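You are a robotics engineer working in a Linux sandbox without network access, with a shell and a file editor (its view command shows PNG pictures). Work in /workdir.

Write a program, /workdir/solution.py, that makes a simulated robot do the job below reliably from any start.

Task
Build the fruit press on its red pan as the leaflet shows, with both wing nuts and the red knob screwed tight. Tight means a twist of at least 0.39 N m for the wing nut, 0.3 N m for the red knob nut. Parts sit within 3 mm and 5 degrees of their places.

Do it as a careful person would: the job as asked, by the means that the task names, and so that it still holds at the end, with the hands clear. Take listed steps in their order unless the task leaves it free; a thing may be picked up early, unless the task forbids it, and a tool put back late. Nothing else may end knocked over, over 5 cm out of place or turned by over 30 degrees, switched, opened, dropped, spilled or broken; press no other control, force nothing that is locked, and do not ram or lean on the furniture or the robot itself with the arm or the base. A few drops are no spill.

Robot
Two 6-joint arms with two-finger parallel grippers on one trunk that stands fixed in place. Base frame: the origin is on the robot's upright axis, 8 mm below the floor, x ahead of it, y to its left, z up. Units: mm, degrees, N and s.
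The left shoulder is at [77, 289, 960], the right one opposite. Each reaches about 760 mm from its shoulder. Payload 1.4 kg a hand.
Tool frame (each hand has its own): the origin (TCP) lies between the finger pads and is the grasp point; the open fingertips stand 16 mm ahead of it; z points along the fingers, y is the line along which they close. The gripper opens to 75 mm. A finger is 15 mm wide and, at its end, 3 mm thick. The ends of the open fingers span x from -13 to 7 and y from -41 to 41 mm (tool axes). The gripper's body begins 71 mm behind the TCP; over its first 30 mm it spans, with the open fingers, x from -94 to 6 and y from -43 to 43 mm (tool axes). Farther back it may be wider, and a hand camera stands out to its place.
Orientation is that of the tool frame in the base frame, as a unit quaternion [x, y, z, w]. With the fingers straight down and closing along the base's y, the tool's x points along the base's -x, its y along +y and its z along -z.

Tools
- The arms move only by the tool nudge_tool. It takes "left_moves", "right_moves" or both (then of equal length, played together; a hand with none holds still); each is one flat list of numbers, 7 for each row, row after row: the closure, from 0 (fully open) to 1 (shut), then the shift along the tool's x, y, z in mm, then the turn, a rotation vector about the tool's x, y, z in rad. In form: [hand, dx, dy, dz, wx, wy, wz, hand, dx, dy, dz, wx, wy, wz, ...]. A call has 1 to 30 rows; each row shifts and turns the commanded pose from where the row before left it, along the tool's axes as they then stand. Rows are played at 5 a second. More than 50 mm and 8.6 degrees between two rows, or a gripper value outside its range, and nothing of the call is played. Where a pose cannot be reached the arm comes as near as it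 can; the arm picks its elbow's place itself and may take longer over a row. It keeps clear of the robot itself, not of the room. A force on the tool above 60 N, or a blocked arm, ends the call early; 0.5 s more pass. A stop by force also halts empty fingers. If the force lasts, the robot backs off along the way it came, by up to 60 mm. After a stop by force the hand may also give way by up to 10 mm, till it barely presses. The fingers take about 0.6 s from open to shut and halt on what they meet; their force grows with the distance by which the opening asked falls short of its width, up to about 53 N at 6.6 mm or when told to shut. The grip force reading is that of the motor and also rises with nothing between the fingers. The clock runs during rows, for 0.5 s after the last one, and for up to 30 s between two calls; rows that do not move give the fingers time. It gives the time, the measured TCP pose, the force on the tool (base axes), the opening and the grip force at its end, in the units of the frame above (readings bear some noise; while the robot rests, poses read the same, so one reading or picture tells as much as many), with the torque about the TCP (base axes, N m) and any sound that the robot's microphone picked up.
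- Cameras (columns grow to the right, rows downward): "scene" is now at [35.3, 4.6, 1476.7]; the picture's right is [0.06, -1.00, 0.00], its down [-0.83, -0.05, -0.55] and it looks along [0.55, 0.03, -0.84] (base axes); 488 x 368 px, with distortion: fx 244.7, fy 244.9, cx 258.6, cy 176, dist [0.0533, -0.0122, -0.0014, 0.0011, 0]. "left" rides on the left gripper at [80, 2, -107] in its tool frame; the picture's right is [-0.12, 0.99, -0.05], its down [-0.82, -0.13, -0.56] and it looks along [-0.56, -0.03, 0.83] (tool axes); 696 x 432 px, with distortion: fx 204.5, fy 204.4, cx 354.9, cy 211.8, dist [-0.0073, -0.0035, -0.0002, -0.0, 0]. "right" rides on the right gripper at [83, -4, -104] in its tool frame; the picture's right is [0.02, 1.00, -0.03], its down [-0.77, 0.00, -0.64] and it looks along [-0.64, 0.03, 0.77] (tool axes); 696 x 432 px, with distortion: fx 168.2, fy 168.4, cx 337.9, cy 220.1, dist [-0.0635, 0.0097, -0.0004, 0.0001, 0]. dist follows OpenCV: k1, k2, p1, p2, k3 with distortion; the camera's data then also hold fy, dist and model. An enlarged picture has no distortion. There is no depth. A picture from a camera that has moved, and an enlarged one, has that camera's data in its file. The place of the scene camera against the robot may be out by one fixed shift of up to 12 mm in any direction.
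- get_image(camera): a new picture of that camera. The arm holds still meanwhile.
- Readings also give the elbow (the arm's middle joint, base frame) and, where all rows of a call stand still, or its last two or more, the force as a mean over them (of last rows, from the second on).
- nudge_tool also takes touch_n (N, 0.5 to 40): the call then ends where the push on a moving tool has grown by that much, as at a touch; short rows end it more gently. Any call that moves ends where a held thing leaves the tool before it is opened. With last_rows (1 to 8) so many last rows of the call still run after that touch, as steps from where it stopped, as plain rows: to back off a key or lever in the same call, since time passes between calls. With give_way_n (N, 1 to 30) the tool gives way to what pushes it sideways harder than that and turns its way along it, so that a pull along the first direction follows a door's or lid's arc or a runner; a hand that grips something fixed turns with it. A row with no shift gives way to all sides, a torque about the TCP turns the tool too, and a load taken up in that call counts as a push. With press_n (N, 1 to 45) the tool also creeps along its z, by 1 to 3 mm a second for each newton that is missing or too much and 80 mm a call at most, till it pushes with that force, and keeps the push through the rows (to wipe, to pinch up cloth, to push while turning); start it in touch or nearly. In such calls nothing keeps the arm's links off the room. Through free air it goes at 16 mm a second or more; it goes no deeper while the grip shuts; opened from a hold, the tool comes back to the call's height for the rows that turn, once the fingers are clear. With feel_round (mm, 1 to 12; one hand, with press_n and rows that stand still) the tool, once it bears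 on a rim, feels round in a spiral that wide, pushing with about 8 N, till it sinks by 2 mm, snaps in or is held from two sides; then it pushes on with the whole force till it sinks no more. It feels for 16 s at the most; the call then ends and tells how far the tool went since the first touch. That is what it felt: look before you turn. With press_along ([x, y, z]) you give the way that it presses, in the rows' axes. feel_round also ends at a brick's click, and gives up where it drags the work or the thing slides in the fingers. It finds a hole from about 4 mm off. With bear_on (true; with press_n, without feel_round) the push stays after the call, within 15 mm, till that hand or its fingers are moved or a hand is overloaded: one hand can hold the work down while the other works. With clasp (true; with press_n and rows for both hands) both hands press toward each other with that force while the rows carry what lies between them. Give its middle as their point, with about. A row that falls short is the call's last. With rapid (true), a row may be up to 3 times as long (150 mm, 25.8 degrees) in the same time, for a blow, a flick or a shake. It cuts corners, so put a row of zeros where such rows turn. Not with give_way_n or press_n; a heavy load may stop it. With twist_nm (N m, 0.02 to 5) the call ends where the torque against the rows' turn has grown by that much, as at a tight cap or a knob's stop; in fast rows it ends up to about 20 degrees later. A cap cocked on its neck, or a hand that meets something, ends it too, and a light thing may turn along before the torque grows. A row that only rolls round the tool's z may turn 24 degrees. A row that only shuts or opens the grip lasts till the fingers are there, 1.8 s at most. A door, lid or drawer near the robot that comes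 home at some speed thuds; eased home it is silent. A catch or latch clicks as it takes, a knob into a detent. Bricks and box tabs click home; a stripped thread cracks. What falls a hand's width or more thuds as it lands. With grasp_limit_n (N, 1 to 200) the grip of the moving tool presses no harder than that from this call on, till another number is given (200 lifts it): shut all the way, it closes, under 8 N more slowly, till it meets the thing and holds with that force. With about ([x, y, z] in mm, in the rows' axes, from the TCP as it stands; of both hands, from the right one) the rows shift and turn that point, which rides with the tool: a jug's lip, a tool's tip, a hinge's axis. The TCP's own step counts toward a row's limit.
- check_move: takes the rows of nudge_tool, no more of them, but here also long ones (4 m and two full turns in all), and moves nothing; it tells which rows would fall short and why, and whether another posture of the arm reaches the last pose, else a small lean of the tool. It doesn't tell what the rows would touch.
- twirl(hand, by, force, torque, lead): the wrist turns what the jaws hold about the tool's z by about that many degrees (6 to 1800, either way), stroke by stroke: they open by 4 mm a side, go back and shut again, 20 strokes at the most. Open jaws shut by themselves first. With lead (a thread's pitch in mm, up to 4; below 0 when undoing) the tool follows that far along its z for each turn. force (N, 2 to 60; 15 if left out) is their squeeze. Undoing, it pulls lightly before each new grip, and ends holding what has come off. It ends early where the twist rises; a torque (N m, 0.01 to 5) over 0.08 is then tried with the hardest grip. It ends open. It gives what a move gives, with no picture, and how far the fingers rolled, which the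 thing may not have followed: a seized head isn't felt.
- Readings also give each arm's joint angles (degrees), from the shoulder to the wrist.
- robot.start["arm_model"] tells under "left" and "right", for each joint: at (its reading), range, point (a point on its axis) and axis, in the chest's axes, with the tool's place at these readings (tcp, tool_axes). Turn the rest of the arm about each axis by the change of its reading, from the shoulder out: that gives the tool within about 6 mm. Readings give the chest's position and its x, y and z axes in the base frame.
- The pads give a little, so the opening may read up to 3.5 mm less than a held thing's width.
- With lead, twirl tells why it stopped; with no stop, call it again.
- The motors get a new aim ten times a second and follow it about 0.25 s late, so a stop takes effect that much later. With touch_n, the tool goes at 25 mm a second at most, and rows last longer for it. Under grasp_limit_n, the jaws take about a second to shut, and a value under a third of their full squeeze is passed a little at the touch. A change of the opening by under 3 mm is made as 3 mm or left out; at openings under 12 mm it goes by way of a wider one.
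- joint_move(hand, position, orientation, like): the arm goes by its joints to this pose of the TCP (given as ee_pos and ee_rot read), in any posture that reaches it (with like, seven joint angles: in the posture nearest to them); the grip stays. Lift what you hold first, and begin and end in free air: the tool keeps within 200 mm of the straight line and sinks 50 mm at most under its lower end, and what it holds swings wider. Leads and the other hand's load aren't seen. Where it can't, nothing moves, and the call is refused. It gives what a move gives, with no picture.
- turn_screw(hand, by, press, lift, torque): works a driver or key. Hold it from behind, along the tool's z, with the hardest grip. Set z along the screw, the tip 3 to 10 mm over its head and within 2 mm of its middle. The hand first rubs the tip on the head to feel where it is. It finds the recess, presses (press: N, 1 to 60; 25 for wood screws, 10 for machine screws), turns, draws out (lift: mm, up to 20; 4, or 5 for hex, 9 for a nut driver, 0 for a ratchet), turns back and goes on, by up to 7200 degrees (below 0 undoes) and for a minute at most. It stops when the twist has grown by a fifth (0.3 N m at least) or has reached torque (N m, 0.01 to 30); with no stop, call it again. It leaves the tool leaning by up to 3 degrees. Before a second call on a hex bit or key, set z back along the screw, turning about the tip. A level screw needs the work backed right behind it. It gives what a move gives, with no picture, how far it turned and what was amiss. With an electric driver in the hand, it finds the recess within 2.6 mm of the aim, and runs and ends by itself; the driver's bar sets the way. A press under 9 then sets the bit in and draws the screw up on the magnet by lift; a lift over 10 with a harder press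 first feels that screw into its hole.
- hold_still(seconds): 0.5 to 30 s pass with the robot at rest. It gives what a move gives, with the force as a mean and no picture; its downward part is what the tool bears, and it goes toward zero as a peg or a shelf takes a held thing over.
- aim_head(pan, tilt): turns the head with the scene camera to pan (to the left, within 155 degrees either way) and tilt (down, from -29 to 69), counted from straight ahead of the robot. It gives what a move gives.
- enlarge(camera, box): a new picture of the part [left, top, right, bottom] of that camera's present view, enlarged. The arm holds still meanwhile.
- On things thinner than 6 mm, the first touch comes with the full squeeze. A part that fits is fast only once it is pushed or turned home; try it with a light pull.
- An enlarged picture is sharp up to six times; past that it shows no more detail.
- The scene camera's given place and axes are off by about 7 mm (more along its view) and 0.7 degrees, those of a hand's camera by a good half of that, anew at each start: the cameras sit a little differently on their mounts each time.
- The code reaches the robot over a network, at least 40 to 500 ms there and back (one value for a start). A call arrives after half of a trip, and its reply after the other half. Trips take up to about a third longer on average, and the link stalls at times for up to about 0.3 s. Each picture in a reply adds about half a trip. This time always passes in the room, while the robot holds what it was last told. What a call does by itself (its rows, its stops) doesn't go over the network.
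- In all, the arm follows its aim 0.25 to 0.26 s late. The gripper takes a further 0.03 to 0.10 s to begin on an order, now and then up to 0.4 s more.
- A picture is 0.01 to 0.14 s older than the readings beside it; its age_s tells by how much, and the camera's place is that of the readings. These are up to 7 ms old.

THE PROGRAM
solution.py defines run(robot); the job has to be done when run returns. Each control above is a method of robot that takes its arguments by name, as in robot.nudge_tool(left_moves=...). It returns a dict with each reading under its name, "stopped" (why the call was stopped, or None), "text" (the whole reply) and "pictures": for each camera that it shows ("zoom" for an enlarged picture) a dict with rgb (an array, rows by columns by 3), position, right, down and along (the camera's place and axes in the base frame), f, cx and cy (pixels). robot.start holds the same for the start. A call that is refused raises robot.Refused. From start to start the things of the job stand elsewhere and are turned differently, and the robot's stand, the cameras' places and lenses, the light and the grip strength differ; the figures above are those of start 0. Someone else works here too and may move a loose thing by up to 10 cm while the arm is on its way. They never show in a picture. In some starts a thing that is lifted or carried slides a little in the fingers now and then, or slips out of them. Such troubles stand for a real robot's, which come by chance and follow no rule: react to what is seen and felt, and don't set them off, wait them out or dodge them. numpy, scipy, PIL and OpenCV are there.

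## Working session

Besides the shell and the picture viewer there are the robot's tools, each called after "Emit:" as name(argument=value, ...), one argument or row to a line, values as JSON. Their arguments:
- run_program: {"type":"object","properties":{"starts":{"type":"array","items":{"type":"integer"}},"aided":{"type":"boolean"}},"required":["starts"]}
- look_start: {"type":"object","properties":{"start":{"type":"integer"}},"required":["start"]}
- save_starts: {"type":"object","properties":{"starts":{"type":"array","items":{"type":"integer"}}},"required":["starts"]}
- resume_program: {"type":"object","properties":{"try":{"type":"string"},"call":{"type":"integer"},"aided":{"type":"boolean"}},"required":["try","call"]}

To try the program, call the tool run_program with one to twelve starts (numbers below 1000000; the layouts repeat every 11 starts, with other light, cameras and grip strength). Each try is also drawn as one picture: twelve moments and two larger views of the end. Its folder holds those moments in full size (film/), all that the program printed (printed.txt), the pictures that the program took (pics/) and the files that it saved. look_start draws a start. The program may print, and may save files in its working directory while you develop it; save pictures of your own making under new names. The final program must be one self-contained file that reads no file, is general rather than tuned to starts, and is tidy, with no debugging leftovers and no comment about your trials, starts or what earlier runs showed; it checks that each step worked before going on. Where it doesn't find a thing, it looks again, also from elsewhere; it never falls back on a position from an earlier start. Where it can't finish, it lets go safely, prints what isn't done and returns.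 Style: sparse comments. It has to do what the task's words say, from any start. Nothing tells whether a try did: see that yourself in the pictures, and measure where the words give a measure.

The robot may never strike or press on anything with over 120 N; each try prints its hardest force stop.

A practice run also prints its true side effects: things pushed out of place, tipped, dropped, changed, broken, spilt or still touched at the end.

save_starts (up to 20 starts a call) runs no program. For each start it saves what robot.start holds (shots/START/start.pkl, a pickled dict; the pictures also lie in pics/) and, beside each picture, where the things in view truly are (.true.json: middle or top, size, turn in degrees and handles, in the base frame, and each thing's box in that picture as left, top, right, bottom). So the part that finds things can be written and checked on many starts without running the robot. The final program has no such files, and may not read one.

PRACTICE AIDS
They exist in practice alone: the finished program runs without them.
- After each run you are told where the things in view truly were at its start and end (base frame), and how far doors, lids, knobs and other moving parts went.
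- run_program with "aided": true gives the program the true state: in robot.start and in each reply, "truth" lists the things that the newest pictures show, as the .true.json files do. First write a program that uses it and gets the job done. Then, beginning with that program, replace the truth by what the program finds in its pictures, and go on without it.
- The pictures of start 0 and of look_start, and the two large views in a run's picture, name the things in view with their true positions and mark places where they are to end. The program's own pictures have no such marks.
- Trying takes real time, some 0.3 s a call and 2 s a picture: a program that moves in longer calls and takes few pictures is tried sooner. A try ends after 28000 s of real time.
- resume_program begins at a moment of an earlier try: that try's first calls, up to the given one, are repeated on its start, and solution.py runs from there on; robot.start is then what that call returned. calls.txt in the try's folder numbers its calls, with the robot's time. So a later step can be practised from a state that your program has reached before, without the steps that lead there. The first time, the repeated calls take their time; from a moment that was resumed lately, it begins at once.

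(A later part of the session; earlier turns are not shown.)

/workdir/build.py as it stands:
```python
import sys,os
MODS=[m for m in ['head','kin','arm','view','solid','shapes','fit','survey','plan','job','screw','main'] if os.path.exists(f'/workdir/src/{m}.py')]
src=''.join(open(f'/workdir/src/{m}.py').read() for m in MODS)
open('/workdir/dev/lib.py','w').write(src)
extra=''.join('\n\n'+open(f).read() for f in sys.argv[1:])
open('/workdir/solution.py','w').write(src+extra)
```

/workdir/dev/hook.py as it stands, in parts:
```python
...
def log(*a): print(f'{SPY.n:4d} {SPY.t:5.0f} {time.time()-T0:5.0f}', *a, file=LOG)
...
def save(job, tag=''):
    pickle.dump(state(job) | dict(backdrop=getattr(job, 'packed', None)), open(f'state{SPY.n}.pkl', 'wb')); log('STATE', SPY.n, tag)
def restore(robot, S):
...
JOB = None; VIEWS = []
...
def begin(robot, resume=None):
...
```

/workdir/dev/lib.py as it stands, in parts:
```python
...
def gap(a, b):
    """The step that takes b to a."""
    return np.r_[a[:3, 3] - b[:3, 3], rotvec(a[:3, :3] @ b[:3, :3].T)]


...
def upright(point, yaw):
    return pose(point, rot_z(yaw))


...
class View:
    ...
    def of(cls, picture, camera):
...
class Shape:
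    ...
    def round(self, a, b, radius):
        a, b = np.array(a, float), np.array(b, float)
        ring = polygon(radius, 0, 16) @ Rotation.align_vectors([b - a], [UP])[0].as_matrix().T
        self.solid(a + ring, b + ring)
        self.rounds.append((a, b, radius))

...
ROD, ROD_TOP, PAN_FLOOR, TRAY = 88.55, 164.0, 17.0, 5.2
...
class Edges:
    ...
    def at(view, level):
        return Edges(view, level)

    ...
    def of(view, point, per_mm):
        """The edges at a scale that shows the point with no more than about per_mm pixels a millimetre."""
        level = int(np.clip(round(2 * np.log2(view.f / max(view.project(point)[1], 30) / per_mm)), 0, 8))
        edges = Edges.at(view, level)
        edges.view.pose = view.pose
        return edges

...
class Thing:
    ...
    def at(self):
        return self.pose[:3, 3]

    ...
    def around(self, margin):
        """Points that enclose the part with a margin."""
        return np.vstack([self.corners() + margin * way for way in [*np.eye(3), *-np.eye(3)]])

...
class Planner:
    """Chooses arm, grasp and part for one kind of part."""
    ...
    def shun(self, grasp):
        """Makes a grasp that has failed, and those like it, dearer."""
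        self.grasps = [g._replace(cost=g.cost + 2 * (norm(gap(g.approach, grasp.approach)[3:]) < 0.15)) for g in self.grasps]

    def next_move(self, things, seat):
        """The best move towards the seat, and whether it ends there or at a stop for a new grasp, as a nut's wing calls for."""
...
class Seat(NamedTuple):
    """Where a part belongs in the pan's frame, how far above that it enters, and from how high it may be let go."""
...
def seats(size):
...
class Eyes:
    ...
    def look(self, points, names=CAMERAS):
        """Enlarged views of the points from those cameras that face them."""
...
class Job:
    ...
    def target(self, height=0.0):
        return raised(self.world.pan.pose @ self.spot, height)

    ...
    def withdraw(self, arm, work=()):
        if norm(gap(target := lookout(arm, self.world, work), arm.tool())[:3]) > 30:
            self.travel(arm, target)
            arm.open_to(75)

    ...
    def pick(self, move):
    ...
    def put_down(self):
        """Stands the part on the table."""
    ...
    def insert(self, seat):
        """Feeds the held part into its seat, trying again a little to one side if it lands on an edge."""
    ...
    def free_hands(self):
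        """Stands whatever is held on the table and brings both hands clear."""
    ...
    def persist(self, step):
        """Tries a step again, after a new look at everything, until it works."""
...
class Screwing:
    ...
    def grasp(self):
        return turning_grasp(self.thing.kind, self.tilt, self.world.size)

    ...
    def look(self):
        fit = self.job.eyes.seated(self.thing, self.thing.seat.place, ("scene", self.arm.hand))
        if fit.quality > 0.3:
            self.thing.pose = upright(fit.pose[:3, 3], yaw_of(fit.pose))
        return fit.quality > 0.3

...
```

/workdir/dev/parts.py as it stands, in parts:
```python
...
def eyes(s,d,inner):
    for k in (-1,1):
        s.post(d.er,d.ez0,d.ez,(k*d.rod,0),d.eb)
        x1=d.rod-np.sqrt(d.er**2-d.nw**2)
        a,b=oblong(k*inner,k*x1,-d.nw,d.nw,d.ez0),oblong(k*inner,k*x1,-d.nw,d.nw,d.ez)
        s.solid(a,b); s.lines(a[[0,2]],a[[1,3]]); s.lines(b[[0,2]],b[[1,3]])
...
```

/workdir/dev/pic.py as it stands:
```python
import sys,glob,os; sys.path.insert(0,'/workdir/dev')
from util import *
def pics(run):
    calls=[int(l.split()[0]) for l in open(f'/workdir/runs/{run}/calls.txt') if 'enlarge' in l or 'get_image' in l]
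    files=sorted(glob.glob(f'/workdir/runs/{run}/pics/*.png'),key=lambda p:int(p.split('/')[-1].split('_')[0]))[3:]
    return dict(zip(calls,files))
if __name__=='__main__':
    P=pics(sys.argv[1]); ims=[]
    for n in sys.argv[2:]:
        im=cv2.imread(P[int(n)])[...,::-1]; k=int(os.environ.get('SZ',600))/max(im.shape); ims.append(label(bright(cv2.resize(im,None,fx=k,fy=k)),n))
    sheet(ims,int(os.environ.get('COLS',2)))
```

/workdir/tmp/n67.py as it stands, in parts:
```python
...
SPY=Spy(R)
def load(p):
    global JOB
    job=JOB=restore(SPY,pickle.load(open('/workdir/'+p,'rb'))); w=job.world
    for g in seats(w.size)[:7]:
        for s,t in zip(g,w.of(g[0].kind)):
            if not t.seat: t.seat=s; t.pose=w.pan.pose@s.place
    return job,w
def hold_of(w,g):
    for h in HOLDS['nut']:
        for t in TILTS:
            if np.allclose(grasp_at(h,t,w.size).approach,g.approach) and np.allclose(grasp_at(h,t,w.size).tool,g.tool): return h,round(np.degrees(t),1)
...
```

```bash
cd /workdir && cat src/survey.py | sed -n 95,300p
```

```text
    def blocks(self, *but):
        return [(thing.shape, thing.pose) for thing in self.things if thing not in but]

    def built(self):
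        return [thing for thing in self.things if thing is self.pan or thing.seat]

    def loose(self):
        return [thing for thing in self.things[1:] if not thing.seat]

    def press(self):
        """The pan and what has been put on it, as one shape in the pan's frame."""
        shape = Shape()
        for thing in self.built():
            shape.add(thing.shape, inv(self.pan.pose) @ thing.pose)
        return shape

    def proud(self, thing, seat):
        """How much higher a part sits in its seat than those that are already on the press do in theirs."""
        def rise(part, place):
            return np.mean(part.corners()[:, 2] - apply(self.pan.pose @ place, part.shape.corners)[:, 2])

        return rise(thing, seat.place) - np.median([0.7] + [rise(other, other.seat.place) for other in self.built()[1:]])

    def move_press(self, place):
        change = place @ inv(self.pan.pose)
        for thing in self.built():
            thing.pose = change @ thing.pose

    def resize(self, size):
        self.size = size
        self.shapes = {kind: shape.scaled(size) for kind, shape in SHAPES.items()}
        for thing in self.things:
            thing.shape = self.shapes[thing.kind]

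    def rest(self, kind):
        """Heights above the table at which a part may stand."""
        return {"pan": [PAN_FLOOR * self.size], "beam": [12.2 * self.size]}.get(kind, [TRAY, 0.0])

    def possible(self, kind, place, scene):
        """Whether a part can be at the place: not inside another, nor where the scene shows only the bare room."""
        shape = self.shapes[kind]
        if any(np.mean(thing.shape.distance(apply(inv(thing.pose) @ place, shape.core)) < 1) > 0.05
               for thing in self.things if norm(thing.at - place[:3, 3]) < 250):
            return False
        if self.things and self.pan.shape.distance(apply(inv(self.pan.pose) @ place, shape.corners)).min() < -3:
            return False
        if scene.fresh is None:
            return True
        points, _, share = visible(shape, place, scene, self.blocks())
        u, v = scene.project(points)[0].astype(int).T
        return share < 0.25 or scene.fresh[v, u].mean() > 0.65

    def attitudes(self, kind):
        """The ways in which a part may stand or lie on a flat top."""
        corners, ways = self.shapes[kind].corners, [np.eye(4)]
        for tip, spin in np.radians(TIPPED.get(kind, [])):
            turn = rot_x(tip) @ rot_z(spin)
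            ways.append(pose(-np.r_[turn[:2] @ corners.mean(axis=0), (corners @ turn[2]).min()], turn))
        return ways

    def proposals(self, kind, views, area, heights, number, attitude=np.eye(4)):
        """Likely places of a part within the area, the best first."""
        shape, found = self.shapes[kind], []
        radius = norm(apply(attitude, shape.corners)[:, :2]).max()
        cell = 4.0 if kind == "pan" else 3.0 if radius > 80 else 2.0
        counts = np.ceil((area[1] - area[0]) / (90 * cell)).astype(int)
        tile = (area[1] - area[0]) / counts
        for index in np.ndindex(*counts):
            middle = np.r_[area[0] + tile * (np.array(index) + 0.5), self.table]
            own = best_views(views, middle, 0.4 * tile.max(), 2 if radius > 40 else 4)
            places = [upright(middle + UP * z, yaw) @ attitude for z in heights
                      for yaw in turns(kind, min(12, np.degrees(1.8 * cell / radius)), tipped(attitude))]
            if own:
                scores = scan(shape, places, own, cell, int(tile.max() / 2 / cell) + 2, most=60)
                found += peaks(scores, places, cell, number)
        free = (place for _, place in sorted(found, key=lambda f: -f[0]) if self.possible(kind, place, views[0]))
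        return list(itertools.islice(free, number))

    def pin_down(self, kind, place, views):
        """Fits a part that stands or lies near the place."""
        thing, lying = Thing(kind, self.shapes[kind], place), tipped(place)
        middle, low = thing.corners()[:, :2].mean(axis=0), thing.corners()[:, 2].min()
        blocks = [block for block in self.blocks() if norm(block[1][:3, 3] - thing.at) < 250]
        views = best_views(views, np.r_[middle, low], 0.6 * norm(thing.corners()[:, :2] - middle).max(), 6)
        if not views:
            return Fit(place, 0.0, 0.0, 1.0)
        heights = np.arange(0, 22, TRAY) if lying else self.rest(kind)
        places = np.vstack([raised(thing.variants(2), self.table + z - low) for z in heights])
        start = peaks(scan(thing.shape, places, views[:4], 1.3, 6, blocks=blocks), places, 1.3, 1)[0][1]
        fit = refine(thing.shape, start, views, ASKEW if lying else LEVEL, blocks, (3, 2, 1.2, 0.7)[not lying:])
        if not self.backdrop:
            return fit
        # A rail or a rim fits just as well a little farther along.
        slid = [refine(thing.shape, fit.pose @ pose(UP * z), views, [1e-3] * 6, blocks, [0.7]).quality for z in (-7, 7)]
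        return fit._replace(quality=fit.quality - 2 * np.clip(np.mean(slid) + 0.11 - fit.quality, 0, 0.11))

    def find(self, kinds, views, area, least, spare=5, lying=False):
        """Adds the missing parts of these kinds, as far as the views show them."""
        worth = lambda found: merit(found[1]) - 0.05 * self.doubt(found[0], found[1].pose)
        fits = [(kind, self.pin_down(kind, place, views)) for kind in kinds if self.missing(kind)
                for attitude in self.attitudes(kind)[:None if lying else 1]
                for place in self.proposals(kind, views, area, [np.mean(self.rest(kind))],
                                            2 * self.missing(kind) + spare, attitude)]
        still_open = lambda found: self.missing(found[0]) and self.possible(found[0], found[1].pose, views[0])
        while fits := list(filter(still_open, fits)):
            kind, best = max(fits, key=worth)
            if worth((kind, best)) < least:
                return
            thing = Thing(kind, self.shapes[kind], best.pose)
            self.things.append(thing)
            fits = [(kind, self.pin_down(kind, fit.pose, views) if norm(fit.pose[:3, 3] - thing.at) < 70 else fit)
                    for kind, fit in filter(still_open, fits)]

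    def find_plinth(self, views):
        """The front edge of the robot's own stand, which may overhang the table."""
        axes = np.eye(3)[::2]
        place = peaks(scan(PLINTH, [self.plinth], views, 3, 7, axes), [self.plinth], 3, 1, axes)[0][1]
        self.plinth = refine(PLINTH, place, views, [5, 0.01, 5, 0.01, 0.0001, 0.01], widths=(3, 2)).pose

    def find_pan(self, scene, views):
        """The pan gives the table's height and the size of all parts."""
        rough = likeliest(SHAPES["pan"], self.proposals("pan", [scene], BENCH, [5, 17, 35], 3), [scene],
                          [10, 10, 30, 0.01, 0.01, 0.2], (), widths=(6, 4, 2.5, 1.5)).pose
        own = best_views(views, rough[:3, 3], 70, 10)
        trials = [(size, pose(scene.eye + size * (rough[:3, 3] - scene.eye), rough[:3, :3]))
                  for size in np.arange(0.89, 1.13, 0.005)]
        size, place = max(trials, key=lambda t: scan(SHAPES["pan"].scaled(t[0]), [t[1]], own, 3.0).item())
        for heights in range(-24, 25, 6), [0]:
            fit = likeliest(SHAPES["pan"].scaled(size), raised(place, heights), own, [5, 5, 5, 0.02, 0.02, 0.05, 0.02], (),
                            widths=(3, 2, 1.2, 0.7))
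            size, place = size * fit.size, fit.pose
        if fit.quality < 0.3:
            raise Trouble("the pan is not in sight")
        self.resize(size)
        self.things.append(Thing("pan", self.shapes["pan"], place))
        self.table = place[2, 3] - PAN_FLOOR * size

    def level(self, views):
        """Refits what has been found, and gives the change of frame that makes the table level."""
        rows, wanted, weights, sizes = [], [], [], []
        for thing in self.things:
            radius = np.abs(thing.shape.corners).max()
            own = best_views(views, thing.at, 0.6 * radius, 10)
            fit = refine(thing.shape, thing.pose, own, [3, 3, 5, 0.02, 0.02, 0.05, 0.01], self.blocks(thing), (2, 1.2, 0.7))
            thing.pose = fit.pose
            if radius > 90:
                sizes.append(fit.size)
            normal = fit.pose[:3, 2]
            rows += [[1, *(thing.at[:2] - [450, 0])], [0, 1, 0], [0, 0, 1]]
            wanted += [thing.at[2] - self.rest(thing.kind)[0], -normal[0], -normal[1]]
            weights += [1 / 0.6, radius / 0.6, radius / 0.6]
        rows, wanted, weights = np.array(rows), np.array(wanted), np.array(weights)
        trust = weights
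        for _ in range(8):
            plane = np.linalg.lstsq(rows * trust[:, None], wanted * trust, rcond=None)[0]
            trust = weights / np.hypot(1, weights * (rows @ plane - wanted))
        self.resize(self.size * np.median(sizes))
        self.table = plane[0]
        pivot = pose([450, 0, plane[0]])
        change = nudged(pivot, np.array([0, 0, 0, -plane[2], plane[1], 0])) @ inv(pivot)
        for thing in self.things:
            thing.pose = upright(apply(change, thing.at), yaw_of(change @ thing.pose))
        for view in views:
            view.rebase(change)
        self.clutter, self.plinth = apply(change, self.clutter), change @ self.plinth
        return change

    def remember(self, scene):
        """Keeps a picture of the room with the parts left out."""
        parts = np.zeros(scene.valid.shape, np.uint8)
        for thing in self.things:
            for solid in thing.shape.solids:
                cv2.fillConvexPoly(parts, cv2.convexHull(np.int32(scene.project(apply(thing.pose, solid.corners))[0])), 1)
        self.backdrop = tones(scene.rgb), parts > 0

    def changes(self, scene):
        """Where the scene shows anything but the bare room."""
        room, unknown = self.backdrop
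        change = roughness(tones(scene.rgb) - room)
        return ndimage.binary_dilation((change > max(0.012, 3.5 * np.median(change)) + 0.15 * roughness(room)) | unknown,
                                       iterations=4)

    def tidy(self):
        """Keeps those points of the clutter that belong to something else that stands on the table."""
        points = self.clutter[(self.clutter[:, 2] > self.table + 16) & (self.clutter[:, 0] > 250)]
        for thing in self.things:
            points = points[thing.shape.distance(apply(inv(thing.pose), points)) > 20]
        self.clutter = points[(norm(points[:, None] - points) < 45).sum(axis=1) >= 4]

    def find_flats(self, scene):
        """Bare patches of table or tray among the parts, and the wider ones that the large parts will leave."""
        grid = np.moveaxis(np.mgrid[BENCH[0, 0]:BENCH[1, 0], BENCH[0, 1]:BENCH[1, 1]], 0, -1)
        uv = scene.project(np.dstack([grid, np.full(grid.shape[:2], self.table + 2)]))[0]
        plan = cv2.remap(scene.rgb, uv.astype(np.float32), None, cv2.INTER_LINEAR)
        rough = roughness(plan := tones(plan)) > 0.045
        among = np.zeros(rough.shape, np.uint8)
        outline = cv2.convexHull(np.int32([thing.at[1::-1] - BENCH[0, ::-1] for thing in self.things]))
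        cv2.fillConvexPoly(among, outline, 1)
        cv2.fillConvexPoly(among, cv2.convexHull(np.int32(self.pan.corners()[:, 1::-1] - BENCH[0, ::-1])), 0)
        flat = (ndimage.distance_transform_edt(scene.inside(uv) & ~rough) > 21) & (among > 0) & (grid % 6 == 0).all(axis=2)
        green = plan[..., 1] - plan[..., 0]
        tray = green[tuple(np.int32(self.of("hoop")[0].at[:2] - BENCH[0]))]
        on_tray = green[flat] > (tray + np.percentile(green[flat], 20)) / 2
        self.flats = np.c_[grid[flat], self.table + TRAY * on_tray]
        self.clearings = np.array([self.of(kind)[0].at for kind in ("ring", "hoop", "plate")])
```

```bash
cd /workdir && cat > tmp/n67d.py <<'E'
exec(open('/workdir/tmp/n67.py').read().split("if __name__")[0])
job=JOB=restore(SPY,pickle.load(open('/workdir/tmp/S67.pkl','rb'))); w=job.world
P=Planner(job.rig,w,'nut'); s=seats(w.size)[7][0]
print([(t.kind,t.at) for t in w.things if t.at[0]<300])
for t in w.of('nut'):
    m,d=P.next_move([t],s); T=m.source@m.grasp.approach; hh,tl=hold_of(w,m.grasp)
    print('  ',m.thing.at,m.arm.hand,d,round(m.cost,1),'g %.1f'%m.grasp.cost,hh.width,hh.azimuth,hh.twist,tl,'az %.0f'%np.degrees(np.arctan2(-T[0,1],T[1,1])),m.target[:3,3])
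E
python3 tmp/n67d.py
cat > tmp/t21.py <<'E'
def run(robot):
    job=begin(robot); w=job.world
    try:
        if not w.things: job.persist(job.survey)
        P=Planner(job.rig,w,'nut'); seat=seats(w.size)[7][0]
        done=[]
        def step():
            near=[t for t in w.of('nut') if t.at[0]<230] or [t for t in w.of('nut') if t not in done]
            t=min(near,key=lambda t:t.at[0])
            for _ in range(4):
                m,d=P.next_move([t],seat)
                try:
                    job.pick(m)
                    print(SPY.n,'picked',t.at,m.grasp.width,m.arm.width,d)
                    job.eyes.look(t.around(10),(m.arm.hand,))
                    if d:
                        job.free_hands(); done.append(t); job.last=None; return
                    job.put_down()
                except Trouble:
                    P.shun(m.grasp); raise
        job.persist(step); job.persist(step)
        print('DONE')
    except Exception as e:
        log(traceback.format_exc()); print('FAILED',repr(e)); save(job)
E
python3 build.py dev/hook.py tmp/t21.py
```

```text
[('ring', array([259.9, 155.8, 751.1])), ('plate', array([ 192.9, -412.1,  751.7])), ('beam', array([ 226. , -127.9,  760.3])), ('knob', array([ 171.6, -136.6,  751.7])), ('nut', array([178.5, -57. , 751.2])), ('long sleeve', array([ 255.8, -469. ,  750.4])), ('long sleeve', array([ 253.7, -537.6,  750. ])), ('short sleeve', array([ 258.6, -384. ,  751. ])), ('short sleeve', array([ 267.6, -567.2,  752.2])), ('handle', array([ 171.4, -548.1,  750.3])), ('nut', array([ 167.4, -233.8,  750.4]))]
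   [178.5 -57.  751.2] right True 9.4 g 4.4 42 78 0.0 -7.5 az 13 [ 373.9 -245.6  914.4]
   [ 167.4 -233.8  750.4] right False 5.6 g 5.6 4.1 0 -48 -15.0 az 8 [294.   -6.  745.9]
```

```bash
cd /workdir && cat > tmp/t21.py <<'E'
def run(robot):
    job=begin(robot); w=job.world
    try:
        if not w.things: job.persist(job.survey)
        if not w.of('beam')[0].seat:
            B=Planner(job.rig,w,'beam'); s=Seat('beam',upright([0,0,13*w.size],0.0),(ROD_TOP-13)*w.size,45)
            def beam():
                m,d=B.next_move(w.of('beam'),s); job.pick(m); job.insert(s); m.thing.pose=job.target(); m.thing.seat=s; job.last=None; job.withdraw(m.arm)
            job.persist(beam); save(job,'beam')
        P=Planner(job.rig,w,'nut'); seat=seats(w.size)[7][0]; ALL=list(P.grasps)
        done=[]
        def step():
            near=[t for t in w.of('nut') if t.at[0]<230] or [t for t in w.of('nut') if t not in done]
            t=min(near,key=lambda t:t.at[0])
            for _ in range(4):
                keepg=P.grasps
                if t.at[0]<230: P.grasps=[g._replace(cost=g.cost+3*(g.width>30)) for g in P.grasps]
                m,d=P.next_move([t],seat); P.grasps=keepg
                try:
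                    job.pick(m)
                    print(SPY.n,'picked',m.source[:2,3],'w %.1f'%m.grasp.width,m.arm.width,d,'twist %.0f'%np.degrees(gap(m.grasp.approach,m.grasp.tool)[5]))
                    job.eyes.look(t.around(10),(m.arm.hand,))
                    if d:
                        job.free_hands(); done.append(t); job.last=None; return
                    job.put_down()
                except Trouble:
                    P.shun(m.grasp); raise
        job.persist(step); job.persist(step)
        print('DONE')
    except Exception as e:
        log(traceback.format_exc()); print('FAILED',repr(e)); save(job)
E
cat > tmp/n67e.py <<'E'
exec(open('/workdir/tmp/n67.py').read().split("if __name__")[0])
job=JOB=restore(SPY,pickle.load(open('/workdir/tmp/S67.pkl','rb'))); w=job.world
B=Planner(job.rig,w,'beam'); s=Seat('beam',upright([0,0,13*w.size],0.0),(ROD_TOP-13)*w.size,45)
m,d=B.next_move(w.of('beam'),s); print(m.cost,d,m.short)
E
python3 tmp/n67e.py; python3 build.py dev/hook.py tmp/t21.py
```

```text
1.6231222973986843 True 0.0
```

Emit:
run_program(
  starts=[67,1002,1013,1024],
  aided=true,
)

```text
start 67: the program ran to its end; ended at 315 s after 165 calls; force stops 0; side effects: none; picture: runs/054_start67/film.png
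truly, at the start (base frame, mm): press pan middle [388.0, -153.0, 843.0], turned -96.0 degrees; foot ring middle [273.0, 156.0, 763.0], turned 109.0 degrees; oak stave middle [315.0, -414.0, 802.0], turned 111.0 degrees; oak stave middle [347.0, -454.0, 802.0], turned 88.0 degrees; oak stave middle [375.0, -408.0, 802.0], turned -84.0 degrees; oak stave middle [473.0, -420.0, 797.0], turned 176.0 degrees; oak stave middle [505.0, -385.0, 797.0], turned -22.0 degrees; oak stave middle [489.0, -494.0, 797.0], turned -38.0 degrees; oak stave middle [561.0, -546.0, 797.0], turned 179.0 degrees; oak stave middle [399.0, -572.0, 802.0], turned 88.0 degrees; long sleeve middle [268.0, -537.0, 785.0], turned -71.0 degrees; short sleeve middle [273.0, -384.0, 776.0], turned 15.0 degrees; long sleeve middle [270.0, -469.0, 785.0], turned -151.0 degrees; short sleeve middle [283.0, -568.0, 776.0], turned -139.0 degrees; top hoop middle [433.0, 137.0, 763.0], turned -67.0 degrees; press plate middle [207.0, -411.0, 818.0], turned 163.0 degrees
truly, at the end (base frame, mm): press pan middle [388.0, -153.0, 843.0], turned -96.0 degrees; foot ring middle [273.0, 156.0, 763.0], turned 109.0 degrees; oak stave middle [315.0, -414.0, 802.0], turned 111.0 degrees; oak stave middle [347.0, -454.0, 802.0], turned 88.0 degrees; oak stave middle [375.0, -408.0, 802.0], turned -84.0 degrees; oak stave middle [473.0, -420.0, 797.0], turned 176.0 degrees; oak stave middle [505.0, -385.0, 797.0], turned -22.0 degrees; oak stave middle [489.0, -494.0, 797.0], turned -38.0 degrees; oak stave middle [561.0, -546.0, 797.0], turned 179.0 degrees; oak stave middle [399.0, -572.0, 802.0], turned 88.0 degrees; long sleeve middle [268.0, -537.0, 785.0], turned -71.0 degrees; short sleeve middle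 [273.0, -384.0, 776.0], turned 15.0 degrees; long sleeve middle [270.0, -469.0, 785.0], turned -151.0 degrees; short sleeve middle [283.0, -568.0, 776.0], turned -139.0 degrees; top hoop middle [433.0, 137.0, 763.0], turned -67.0 degrees; press plate middle [207.0, -411.0, 818.0], turned 163.0 degrees
109 picked [ 167.8 -234.2] w 4.2 3.6 False twist -12
132 picked [ 270. -288.] w 19.5 18.2 True twist 0
153 picked [178.8 -57.2] w 19.5 19.0 True twist 0
DONE

start 1002: the program ran to its end; ended at 301 s after 165 calls; force stops 0; side effects: none; picture: runs/054_start1002/film.png
truly, at the start (base frame, mm): press pan middle [388.0, -153.0, 843.0], turned -96.0 degrees; foot ring middle [273.0, 156.0, 763.0], turned 109.0 degrees; oak stave middle [315.0, -414.0, 802.0], turned 111.0 degrees; oak stave middle [347.0, -454.0, 802.0], turned 88.0 degrees; oak stave middle [375.0, -408.0, 802.0], turned -84.0 degrees; oak stave middle [473.0, -420.0, 797.0], turned 176.0 degrees; oak stave middle [505.0, -385.0, 797.0], turned -22.0 degrees; oak stave middle [489.0, -494.0, 797.0], turned -38.0 degrees; oak stave middle [561.0, -546.0, 797.0], turned 179.0 degrees; oak stave middle [399.0, -573.0, 802.0], turned 88.0 degrees; long sleeve middle [268.0, -537.0, 785.0], turned -71.0 degrees; short sleeve middle [273.0, -384.0, 776.0], turned 15.0 degrees; long sleeve middle [270.0, -469.0, 785.0], turned -151.0 degrees; short sleeve middle [283.0, -568.0, 776.0], turned -139.0 degrees; top hoop middle [433.0, 137.0, 763.0], turned -67.0 degrees; press plate middle [207.0, -412.0, 818.0], turned 163.0 degrees
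truly, at the end (base frame, mm): press pan middle [388.0, -153.0, 843.0], turned -96.0 degrees; foot ring middle [273.0, 156.0, 763.0], turned 109.0 degrees; oak stave middle [315.0, -414.0, 802.0], turned 111.0 degrees; oak stave middle [347.0, -454.0, 802.0], turned 88.0 degrees; oak stave middle [375.0, -408.0, 802.0], turned -84.0 degrees; oak stave middle [473.0, -420.0, 797.0], turned 176.0 degrees; oak stave middle [505.0, -385.0, 797.0], turned -22.0 degrees; oak stave middle [489.0, -494.0, 797.0], turned -38.0 degrees; oak stave middle [561.0, -546.0, 797.0], turned 179.0 degrees; oak stave middle [399.0, -573.0, 802.0], turned 88.0 degrees; long sleeve middle [268.0, -537.0, 785.0], turned -71.0 degrees; short sleeve middle [273.0, -384.0, 776.0], turned 15.0 degrees; long sleeve middle [270.0, -469.0, 785.0], turned -151.0 degrees; short sleeve middle [283.0, -568.0, 776.0], turned -139.0 degrees; top hoop middle [433.0, 137.0, 763.0], turned -67.0 degrees; press plate middle [207.0, -412.0, 818.0], turned 163.0 degrees
110 picked [ 167.3 -233.4] w 4.3 3.7 False twist -12
132 picked [ 204. -312.] w 19.5 18.4 True twist 0
153 picked [179.7 -56.7] w 19.5 19.4 True twist 0
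DONE

start 1013: the program ran to its end; ended at 498 s after 209 calls; force stops 0; side effects: none; picture: runs/054_start1013/film.png
truly, at the start (base frame, mm): press pan middle [388.0, -153.0, 843.0], turned -96.0 degrees; foot ring middle [273.0, 156.0, 763.0], turned 109.0 degrees; oak stave middle [315.0, -414.0, 802.0], turned 111.0 degrees; oak stave middle [347.0, -454.0, 802.0], turned 88.0 degrees; oak stave middle [375.0, -408.0, 802.0], turned -84.0 degrees; oak stave middle [473.0, -420.0, 797.0], turned 176.0 degrees; oak stave middle [505.0, -385.0, 797.0], turned -22.0 degrees; oak stave middle [489.0, -494.0, 797.0], turned -38.0 degrees; oak stave middle [561.0, -546.0, 797.0], turned 179.0 degrees; oak stave middle [399.0, -572.0, 802.0], turned 88.0 degrees; long sleeve middle [268.0, -537.0, 785.0], turned -71.0 degrees; short sleeve middle [273.0, -384.0, 776.0], turned 15.0 degrees; long sleeve middle [270.0, -469.0, 785.0], turned -151.0 degrees; short sleeve middle [283.0, -568.0, 776.0], turned -139.0 degrees; top hoop middle [433.0, 137.0, 763.0], turned -67.0 degrees; press plate middle [207.0, -411.0, 818.0], turned 163.0 degrees
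truly, at the end (base frame, mm): press pan middle [388.0, -153.0, 843.0], turned -96.0 degrees; foot ring middle [273.0, 156.0, 763.0], turned 109.0 degrees; oak stave middle [315.0, -414.0, 802.0], turned 111.0 degrees; oak stave middle [347.0, -454.0, 802.0], turned 88.0 degrees; oak stave middle [375.0, -408.0, 802.0], turned -84.0 degrees; oak stave middle [473.0, -420.0, 797.0], turned 176.0 degrees; oak stave middle [505.0, -385.0, 797.0], turned -22.0 degrees; oak stave middle [489.0, -494.0, 797.0], turned -38.0 degrees; oak stave middle [561.0, -546.0, 797.0], turned 179.0 degrees; oak stave middle [399.0, -572.0, 802.0], turned 88.0 degrees; long sleeve middle [268.0, -537.0, 785.0], turned -71.0 degrees; short sleeve middle [273.0, -384.0, 776.0], turned 15.0 degrees; long sleeve middle [270.0, -469.0, 785.0], turned -151.0 degrees; short sleeve middle [283.0, -568.0, 776.0], turned -139.0 degrees; top hoop middle [433.0, 137.0, 763.0], turned -67.0 degrees; press plate middle [207.0, -411.0, 818.0], turned 163.0 degrees
81 there is no clear way for the arm
151 picked [ 169.1 -233.1] w 4.3 3.7 False twist -12
174 picked [ 270. -288.] w 19.5 18.3 True twist 0
197 picked [180.8 -56.3] w 19.5 18.9 True twist 0
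DONE

start 1024: the program ran to its end; ended at 529 s after 143 calls; force stops 0; side effects: none; picture: runs/054_start1024/film.png
truly, at the start (base frame, mm): press pan middle [388.0, -153.0, 843.0], turned -96.0 degrees; foot ring middle [273.0, 156.0, 763.0], turned 109.0 degrees; oak stave middle [315.0, -414.0, 802.0], turned 111.0 degrees; oak stave middle [347.0, -454.0, 802.0], turned 88.0 degrees; oak stave middle [375.0, -408.0, 802.0], turned -84.0 degrees; oak stave middle [473.0, -420.0, 797.0], turned 176.0 degrees; oak stave middle [505.0, -385.0, 797.0], turned -22.0 degrees; oak stave middle [489.0, -494.0, 797.0], turned -38.0 degrees; oak stave middle [561.0, -546.0, 797.0], turned 179.0 degrees; oak stave middle [399.0, -573.0, 802.0], turned 88.0 degrees; long sleeve middle [268.0, -537.0, 785.0], turned -71.0 degrees; short sleeve middle [273.0, -384.0, 776.0], turned 15.0 degrees; long sleeve middle [270.0, -469.0, 785.0], turned -151.0 degrees; short sleeve middle [283.0, -568.0, 776.0], turned -139.0 degrees; top hoop middle [433.0, 137.0, 763.0], turned -67.0 degrees; press plate middle [207.0, -412.0, 818.0], turned 163.0 degrees
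truly, at the end (base frame, mm): press pan middle [388.0, -153.0, 843.0], turned -96.0 degrees; foot ring middle [273.0, 156.0, 763.0], turned 109.0 degrees; oak stave middle [315.0, -414.0, 802.0], turned 111.0 degrees; oak stave middle [347.0, -454.0, 802.0], turned 88.0 degrees; oak stave middle [375.0, -408.0, 802.0], turned -84.0 degrees; oak stave middle [473.0, -420.0, 797.0], turned 176.0 degrees; oak stave middle [505.0, -385.0, 797.0], turned -22.0 degrees; oak stave middle [489.0, -494.0, 797.0], turned -38.0 degrees; oak stave middle [561.0, -546.0, 797.0], turned 179.0 degrees; oak stave middle [399.0, -573.0, 802.0], turned 88.0 degrees; long sleeve middle [268.0, -537.0, 785.0], turned -71.0 degrees; short sleeve middle [273.0, -384.0, 776.0], turned 15.0 degrees; long sleeve middle [270.0, -469.0, 785.0], turned -151.0 degrees; short sleeve middle [283.0, -568.0, 776.0], turned -139.0 degrees; top hoop middle [433.0, 137.0, 763.0], turned -67.0 degrees; press plate middle [207.0, -412.0, 818.0], turned 163.0 degrees
77 the beam is not in the fingers as it should be
120 there is no clear way for the arm
FAILED ValueError('min() iterable argument is empty')
```

```bash
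cd /workdir; for s in 67 1002; do echo == $s; sed -n '/beam$/,$p' runs/054_start$s/log.txt | cut -c1-170; done
```

```text
== 67
  93   186   523 STATE 93 beam
  93   186   528 MOVE nut [ 167.8 -234.2  750.1] right STAGE cost 4.4 tilt -30 w 4.2 short 0.0
  97   197   538     WATCH [-3.7 -2.   0.2] [ 0.6 -0.3  0.4] 0.58/1.6 0.62/0.9 0.64/1.4 0.65/1.4 0.74/1.2
 100   201   542     WATCH [-3.6 -2.2 -0.5] [-0.4 -0.1  0.3] 0.55/0.9 0.60/1.2 0.68/1.3 0.78/0.7 0.79/0.6
 102   201   544     standing q0.61 s1.3 [-1.7 -0.8  0.8][-0.   0.2 -0.3]
 106   210   549     descended [-0.3  0.3  0.5][-0.1 -0.1 -0.2] [0.5 0.5 0. ]
 107   211   550     shut 3.8
 109   215   554     gripped 3.6 [-2.2 -0.7  1.9] [-1.7  0.   0.5]
 114   220   562     in_hand q0.56 s1.9 [ 0.  -0.4  0.1][0.9 1.1 0.5]
 115   222   564     aimed [-0.2 -0.3  1. ] [ 0.3 -0.8  0.3]
 116   225   566     sink -2.5 [-1.   0.3 -1.4] [0.3 0.5 3.9] 3.6
 118   228   569 MOVE nut [ 270.  -288.   745.4] right direct cost 0.7 tilt 7 w 19.5 short 0.0
 123   237   577     WATCH [-0.5 -0.  -0.9] [-0.6  0.4  0.6] 0.54/2.0 0.57/2.0 0.59/1.3 0.65/0.9 0.67/0.8
 126   241   582     WATCH [ 0.   0.2 -0.6] [-0.6  0.5  0.4] 0.25/0.9 0.42/1.5 0.64/1.8 0.66/0.7 0.71/0.6
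 128   241   585     standing q0.61 s1.8 [ 1.7  0.2 -2. ][0.1 0.1 0.2]
 131   249   588     descended [0.3 0.2 0.3][-0.  -0.1  0.1] [-0.6 -0.4  0.8]
 132   251   590     shut 18.2
 132   251   590     gripped 18.2 [0.3 0.2 0.5] [-0.3  0.   1.3]
 137   257   602     in_hand q0.57 s1.2 [ 1.6 -0.  -1.8][0.  0.1 0.4]
 138   260   605     aimed [-0.2 -0.   0.5] [ 0.  -0.1 -0.2]
 139   262   607     sink -2.5 [-0.4  0.1 -2.5] [-0.4  0.7  2.1] 18.2
 143   273   615 MOVE nut [178.8 -57.2 750.9] right direct cost 5.9 tilt -30 w 19.5 short 0.0
 147   281   623     WATCH [-0.1 -0.7 -0.3] [-0.1  0.5 -0.5] 0.57/1.7 0.67/2.0 0.74/2.0 0.84/1.0
 149   281   625     standing q0.59 s1.7 [-0.8  0.3  1. ][ 0.1  0.1 -0.9]
 152   288   628     descended [-0.6  0.6 -0.1][0.1 0.1 0. ] [ 0.  -0.4  0.3]
 153   290   630     shut 19.0
 153   290   630     gripped 19.0 [-0.3 -0.1  0.1] [-0.5 -0.3  0.7]
 159   299   643     in_hand q0.66 s1.2 [-0.5 -0.   0.3][ 0.   1.7 -1.4]
 160   302   645     aimed [-0.2 -0.1  0.2] [-0.5  0.   0.2]
 161   304   647     sink -2.5 [-0.   0.7 -3.2] [-0.8  0.5  3.9] 19.0
== 1002
  94   180   479 STATE 94 beam
  94   180   485 MOVE nut [ 167.3 -233.4  758.4] right STAGE cost 4.4 tilt -30 w 4.3 short 0.0
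  98   191   495     WATCH [-3.1 -0.9 -0.6] [-1.  -1.5  0.3] 0.51/0.9 0.56/1.3 0.57/1.8 0.61/0.9 0.61/1.6
 101   194   499     WATCH [-4.1 -1.5 -0.4] [ 0.6  0.8 -0.3] 0.61/1.3 0.65/0.9 0.66/1.3 0.83/1.0 0.84/0.8
 103   194   501     standing q0.58 s1.3 [-1.  -0.5  0.4][-0.1 -0.1 -0.6]
 107   202   506     descended [ 0.2 -0.1 -0. ][-0.3 -0.1  0.1] [-0.2 -0.7  1. ]
 108   204   508     shut 3.7
 110   207   512     gripped 3.7 [-2.2 -1.7  2.2] [-0.9 -0.4  0. ]
 115   212   521     in_hand q0.57 s2.5 [-0.9 -0.2  1. ][ 0.9 -0.6 -0.1]
 116   215   524     aimed [ 0.3 -0.2 -0.3] [ 0.3  1.  -0.2]
 117   217   526     sink -2.5 [ 0.1 -0.1 -0.6] [0.1 0.3 0.3] 3.7
 119   220   528 MOVE nut [ 204.  -312.   753.7] right direct cost 2.2 tilt -7 w 19.5 short 0.0
 123   224   533     WATCH [ 0.6 -0.5 -0.1] [-0.2  0.3  1.2] 0.52/1.7 0.61/2.0 0.68/1.2 0.69/0.6 0.70/1.6
 126   228   538     WATCH [ 0.5 -0.3 -1. ] [-0.6  0.9  0.4] 0.50/1.6 0.54/1.7 0.65/0.5 0.67/0.9 0.68/1.1
 128   228   540     standing q0.44 s1.7 [-0.9  0.6  0.3][ 0.1 -0.1 -0.3]
 131   235   544     descended [ 0.1  0.  -0.3][-0.1 -0.2 -0.1] [-0.8  0.6 -0.6]
 132   236   545     shut 18.4
 132   236   545     gripped 18.4 [0.2 0.  0. ] [-0.3  0.2  0.8]
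 137   242   555     in_hand q0.55 s2.0 [-0.7  0.2  1.9][-0.5 -0.1 -0.7]
 138   244   557     aimed [-0.6  0.2  0. ] [-1.   1.1  1.1]
 139   246   559     sink -2.5 [-0.2  0.8 -1.7] [ 0.2 -1.   0.9] 18.4
 143   257   569 MOVE nut [179.7 -56.7 758.4] right direct cost 9.1 tilt -30 w 19.5 short 0.0
 147   268   577     WATCH [ 0.9 -0.2 -0.2] [ 1.  -0.3  0.5] 0.58/2.0 0.63/1.8 0.78/0.8 0.79/2.0
 149   268   579     standing q0.57 s1.8 [-0.6  0.5  1.3][ 0.1  0.1 -0.5]
 152   274   582     descended [0.4 0.2 0.2][ 0.  -0.3 -0.1] [-0.8  0.  -0.6]
 153   276   584     shut 19.4
 153   276   584     gripped 19.4 [0.2 0.1 0.1] [-0.2  0.9  1.2]
 159   285   597     in_hand q0.60 s1.3 [-0.5  0.4  0.3][-1.2  2.3 -2. ]
 160   288   600     aimed [-0.  -0.3  0.8] [-0.6 -0.5 -0.6]
 161   290   602     sink -2.5 [-0.8  1.9 -3. ] [-0.6  0.4  3.2] 19.4
```

```bash
cd /workdir && for s in 1013 1024; do echo == $s; grep -v "anchor\|WATCH" runs/054_start$s/log.txt | cut -c1-200 | awk '!/standing/ || c++<2' | head -70; done
```

```text
== 1013
  64    94   430 survey size 1.037 20
  81   195   530 TROUBLE there is no clear way for the arm [75.0, 75.0] ['persist', 'survey', 'seek', 'travel', 'travel']
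 105   297   678   FOUND handle [ 173.5 -548.7  739.9] up 1.00 least 0.3 q0.44 s3.6
 105   297   678 STATE 105 surveyed
 105   297   679 MOVE beam [ 228.2 -127.2  753.5] right direct cost 1.6 tilt 23 w 11.4 short 0.0
 113   333   702     standing q0.65 s1.7 [ 0.1 -0.  -0.8][ 0.2  0.3 -0. ]
 116   339   705     descended [-0.4 -0.7 -0.1][-0.2 -0.2  0.1] [-0.2  0.1  0.5]
 117   341   706     shut 10.8
 117   341   706     gripped 10.8 [-0.5 -0.3 -0.1] [-0.7 -0.3  1.3]
 121   344   713     in_hand q0.52 s2.7 [-0.2  0.5  0.1][ 0.1 -0.5 -0.1]
 125   352   721     aimed [ 0.  -0.9  0.5] [ 2.4  1.3 -2.2]
 126   355   723     sink 146.6 [ 0.4 -0.3  1.4] [ 0.   0.1 -3.2] 10.8
 127   357   725     sink 109.6 [-0.   0.   1.6] [ 0.2  1.  -3.1] 10.8
 128   359   727     sink 72.6 [-0.1  0.   0.4] [-0.4  1.  -3.7] 10.8
 129   361   729     sink 35.5 [-0.4  0.1 -0.6] [-0.5  0.2 -3.4] 10.8
 130   363   732     sink -1.5 [ 0.2  0.8 -0.5] [-0.2  1.  -3.1] 10.8
 134   372   737 STATE 134 beam
 134   372   741 MOVE nut [ 169.1 -233.1  743.7] right STAGE cost 4.4 tilt -30 w 4.3 short 0.0
 143   385   752     standing q0.52 s1.2 [-1.1 -1.2  0.9][ 0.  -0.   0.7]
 148   394   757     descended [ 0.5  0.4 -0.5][-0.1 -0.2 -0.1] [0.1 0.  0.8]
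 149   396   759     shut 3.7
 151   399   762     gripped 3.7 [-2.  -1.4  1.2] [-0.3 -0.8 -0.2]
 156   404   770     in_hand q0.54 s1.9 [-0.5 -0.7  1.3][2.1 3.4 1.3]
 157   407   772     aimed [ 0.3 -0.3  0.6] [-0.1  0.   0. ]
 158   409   774     sink -2.5 [ 0.3  0.4 -0.3] [-0.2  0.4  0.5] 3.7
 160   412   776 MOVE nut [ 270.  -288.   739.5] right direct cost 0.7 tilt 7 w 19.5 short 0.0
 173   431   793     descended [ 1.4 -0.6  0.1][-0.3 -0.4 -0.3] [-0.8 -0.4  0.6]
 174   433   794     shut 18.3
 174   433   794     gripped 18.3 [ 0.9 -0.6  0.1] [ 0.1 -0.2  0.4]
 179   439   804     in_hand q0.60 s1.3 [0.2 0.5 0.3][-0.7 -0.5  1.2]
 182   445   809     aimed [-0.2  0.2 -0.5] [ 0.4 -0.3  0.3]
 183   447   811     sink -2.5 [-0.4  0.2 -1.6] [-0.4 -0.2  1.8] 18.3
 187   458   818 MOVE nut [180.8 -56.3 744.3] right direct cost 6.0 tilt -30 w 19.5 short 0.0
 196   472   829     descended [ 0.1 -0.  -0.9][-0.2  0.3  0.1] [0.3 0.6 1.3]
 197   474   830     shut 18.9
 197   474   830     gripped 18.9 [ 0.2 -0.3 -0.5] [-0.3  0.4  0.1]
 203   482   842     in_hand q0.57 s1.3 [ 2.3  0.4 -1.6][-1.1  3.9 -2.2]
 204   485   844     aimed [0.3 0.3 1.3] [-0.3  0.5 -0.1]
 205   487   846     sink -2.5 [-0.6  2.5 -3.3] [-0.2 -0.3  2.1] 18.9
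== 1024
  64   111   425   FOUND handle [ 174.3 -545.5  755.6] up 1.00 least 0.36 q0.49 s2.6
  64   111   425 survey size 1.035 21
  64   111   426 STATE 64 surveyed
  64   111   426 MOVE beam [ 229.4 -126.4  765.5] right direct cost 1.6 tilt 23 w 11.4 short 0.0
  72   164   454     standing q0.67 s1.8 [ 0.3  0.1 -1.3][0.1 0.1 0.1]
  75   173   458     descended [-0.1  0.3 -0.1][-0.1 -0.1 -0.1] [-0.4  0.5  0.6]
  76   175   460     shut 10.9
  76   175   460     gripped 10.9 [-0.1  0.5  0. ] [-1.2 -0.9  0.3]
  77   177   462   !! nudge_tool stopped in row 6 (right hand): the held thing left the tool; the commanded pose is now the measured one ['stopped in row 6 (right hand): the held thing left the tool; 
  77   177   462 TROUBLE the beam is not in the fingers as it should be [75.1, 0.0] ['<module>', 'run', 'persist', 'beam', 'insert', 'travel', 'check']
  77   177   462 STATE 77 to recover
  98   184   484     standing q0.74 s1.9 [ 0.5  0.2 -1.3][ 0.2 -0.3  0. ]
  98   184   487   SEEK [[ 301.9 -117.6  888.9]]
 120   343   679 TROUBLE there is no clear way for the arm [75.1, 74.8] ['recover', 'seek', 'travel', 'travel']
 143   528  1035 STATE 143 recovered
 143   528  1035 Traceback (most recent call last):
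  File "solution.py", line 2816, in run
    job.persist(beam); save(job,'beam')
    ~~~~~~~~~~~^^^^^^
  File "solution.py", line 2489, in persist
    return step()
  File "solution.py", line 2815, in beam
    m,d=B.next_move(w.of('beam'),s); job.pick(m); job.insert(s); m.thing.pose=job.target(); m.thing.seat=s; job.last=None; job.withdraw(m.arm)
        ~~~~~~~~~~~^^^^^^^^^^^^^^^^
  File "solution.py", line 2696, in new
    r = old(s, *a, **k); fn(s, r, *a); return r
  File "solution.py", line 1749, in next_move
    best = min((self.join(thing, picks[thing], puts) for thing in things), key=lambda move: move.cost)
ValueError: min() iterable argument is empty

 143   528  1035 STATE 143 
```

```bash
cd /workdir; ls runs/054_start1024 | head -50; sed -n 76,145p runs/054_start1024/calls.txt | cut -c1-120
```

```text
calls.txt
film
film.png
log.txt
look72_stand.pkl
look98_seek.pkl
look98_stand.pkl
pics
printed.txt
solution.py
state143.pkl
state64.pkl
state77.pkl
76 174.8 s nudge_tool
77 176.9 s nudge_tool
78 181.7 s nudge_tool
79 182.7 s joint_move
80 184.4 s nudge_tool
81 184.8 s enlarge
82 185.4 s enlarge
83 186.0 s enlarge
84 186.5 s enlarge
85 187.1 s enlarge
86 187.6 s enlarge
87 188.1 s enlarge
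88 188.6 s enlarge
89 189.1 s enlarge
90 189.7 s enlarge
91 190.2 s enlarge
92 190.7 s enlarge
93 191.2 s enlarge
94 191.8 s enlarge
95 192.3 s enlarge
96 192.8 s enlarge
97 194.1 s enlarge
98 194.6 s enlarge
99 200.4 s enlarge
100 201.0 s enlarge
101 217.6 s nudge_tool
102 218.0 s enlarge
103 235.7 s nudge_tool
104 236.0 s enlarge
105 250.3 s enlarge
106 250.8 s enlarge
107 264.4 s nudge_tool
108 264.8 s enlarge
109 277.1 s nudge_tool
110 277.4 s enlarge
111 285.8 s enlarge
112 286.3 s enlarge
113 299.4 s nudge_tool
114 299.7 s enlarge
115 311.3 s nudge_tool
116 311.6 s enlarge
117 319.4 s enlarge
118 336.2 s nudge_tool
119 337.5 s nudge_tool
120 342.7 s nudge_tool
121 360.6 s nudge_tool
122 361.8 s nudge_tool
123 367.8 s nudge_tool
124 368.1 s enlarge
125 400.9 s nudge_tool
126 402.1 s nudge_tool
127 407.3 s nudge_tool
128 407.7 s enlarge
129 424.6 s nudge_tool
130 425.0 s enlarge
131 439.4 s enlarge
132 440.0 s enlarge
133 457.5 s nudge_tool
134 457.9 s enlarge
135 475.1 s nudge_tool
136 475.4 s enlarge
137 491.6 s enlarge
138 506.7 s nudge_tool
139 508.0 s nudge_tool
140 513.1 s nudge_tool
141 513.5 s enlarge
142 528.3 s nudge_tool
143 528.6 s enlarge
```

View /workdir/runs/054_start1024/film.png

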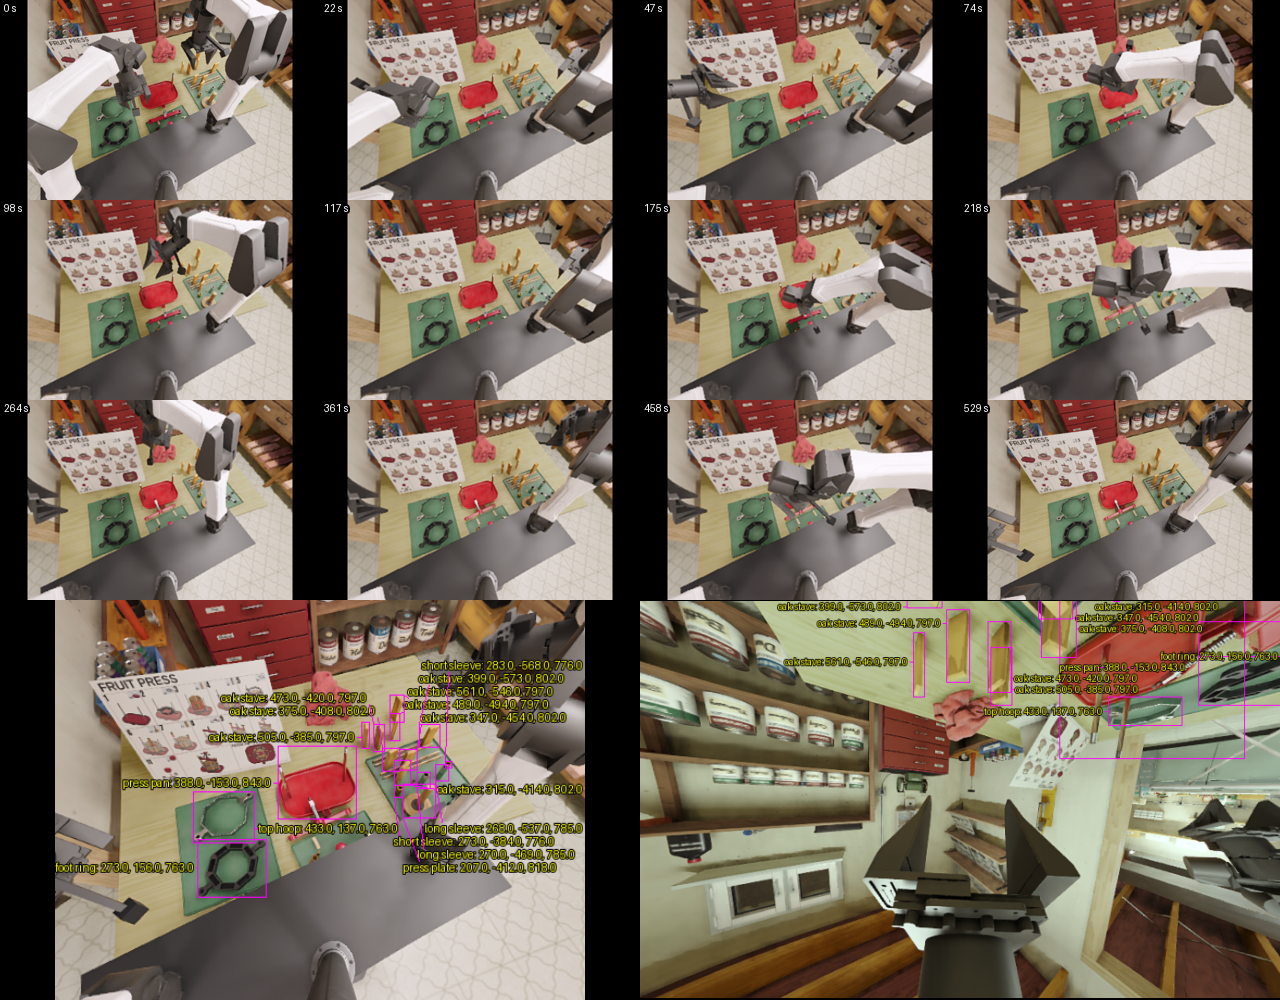

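```bash
cd /workdir && COLS=3 SZ=520 python3 dev/pic.py 054_start1024 97 98 102 104 134 136 2>&1 | tail -2
```

```text
(no output)
```

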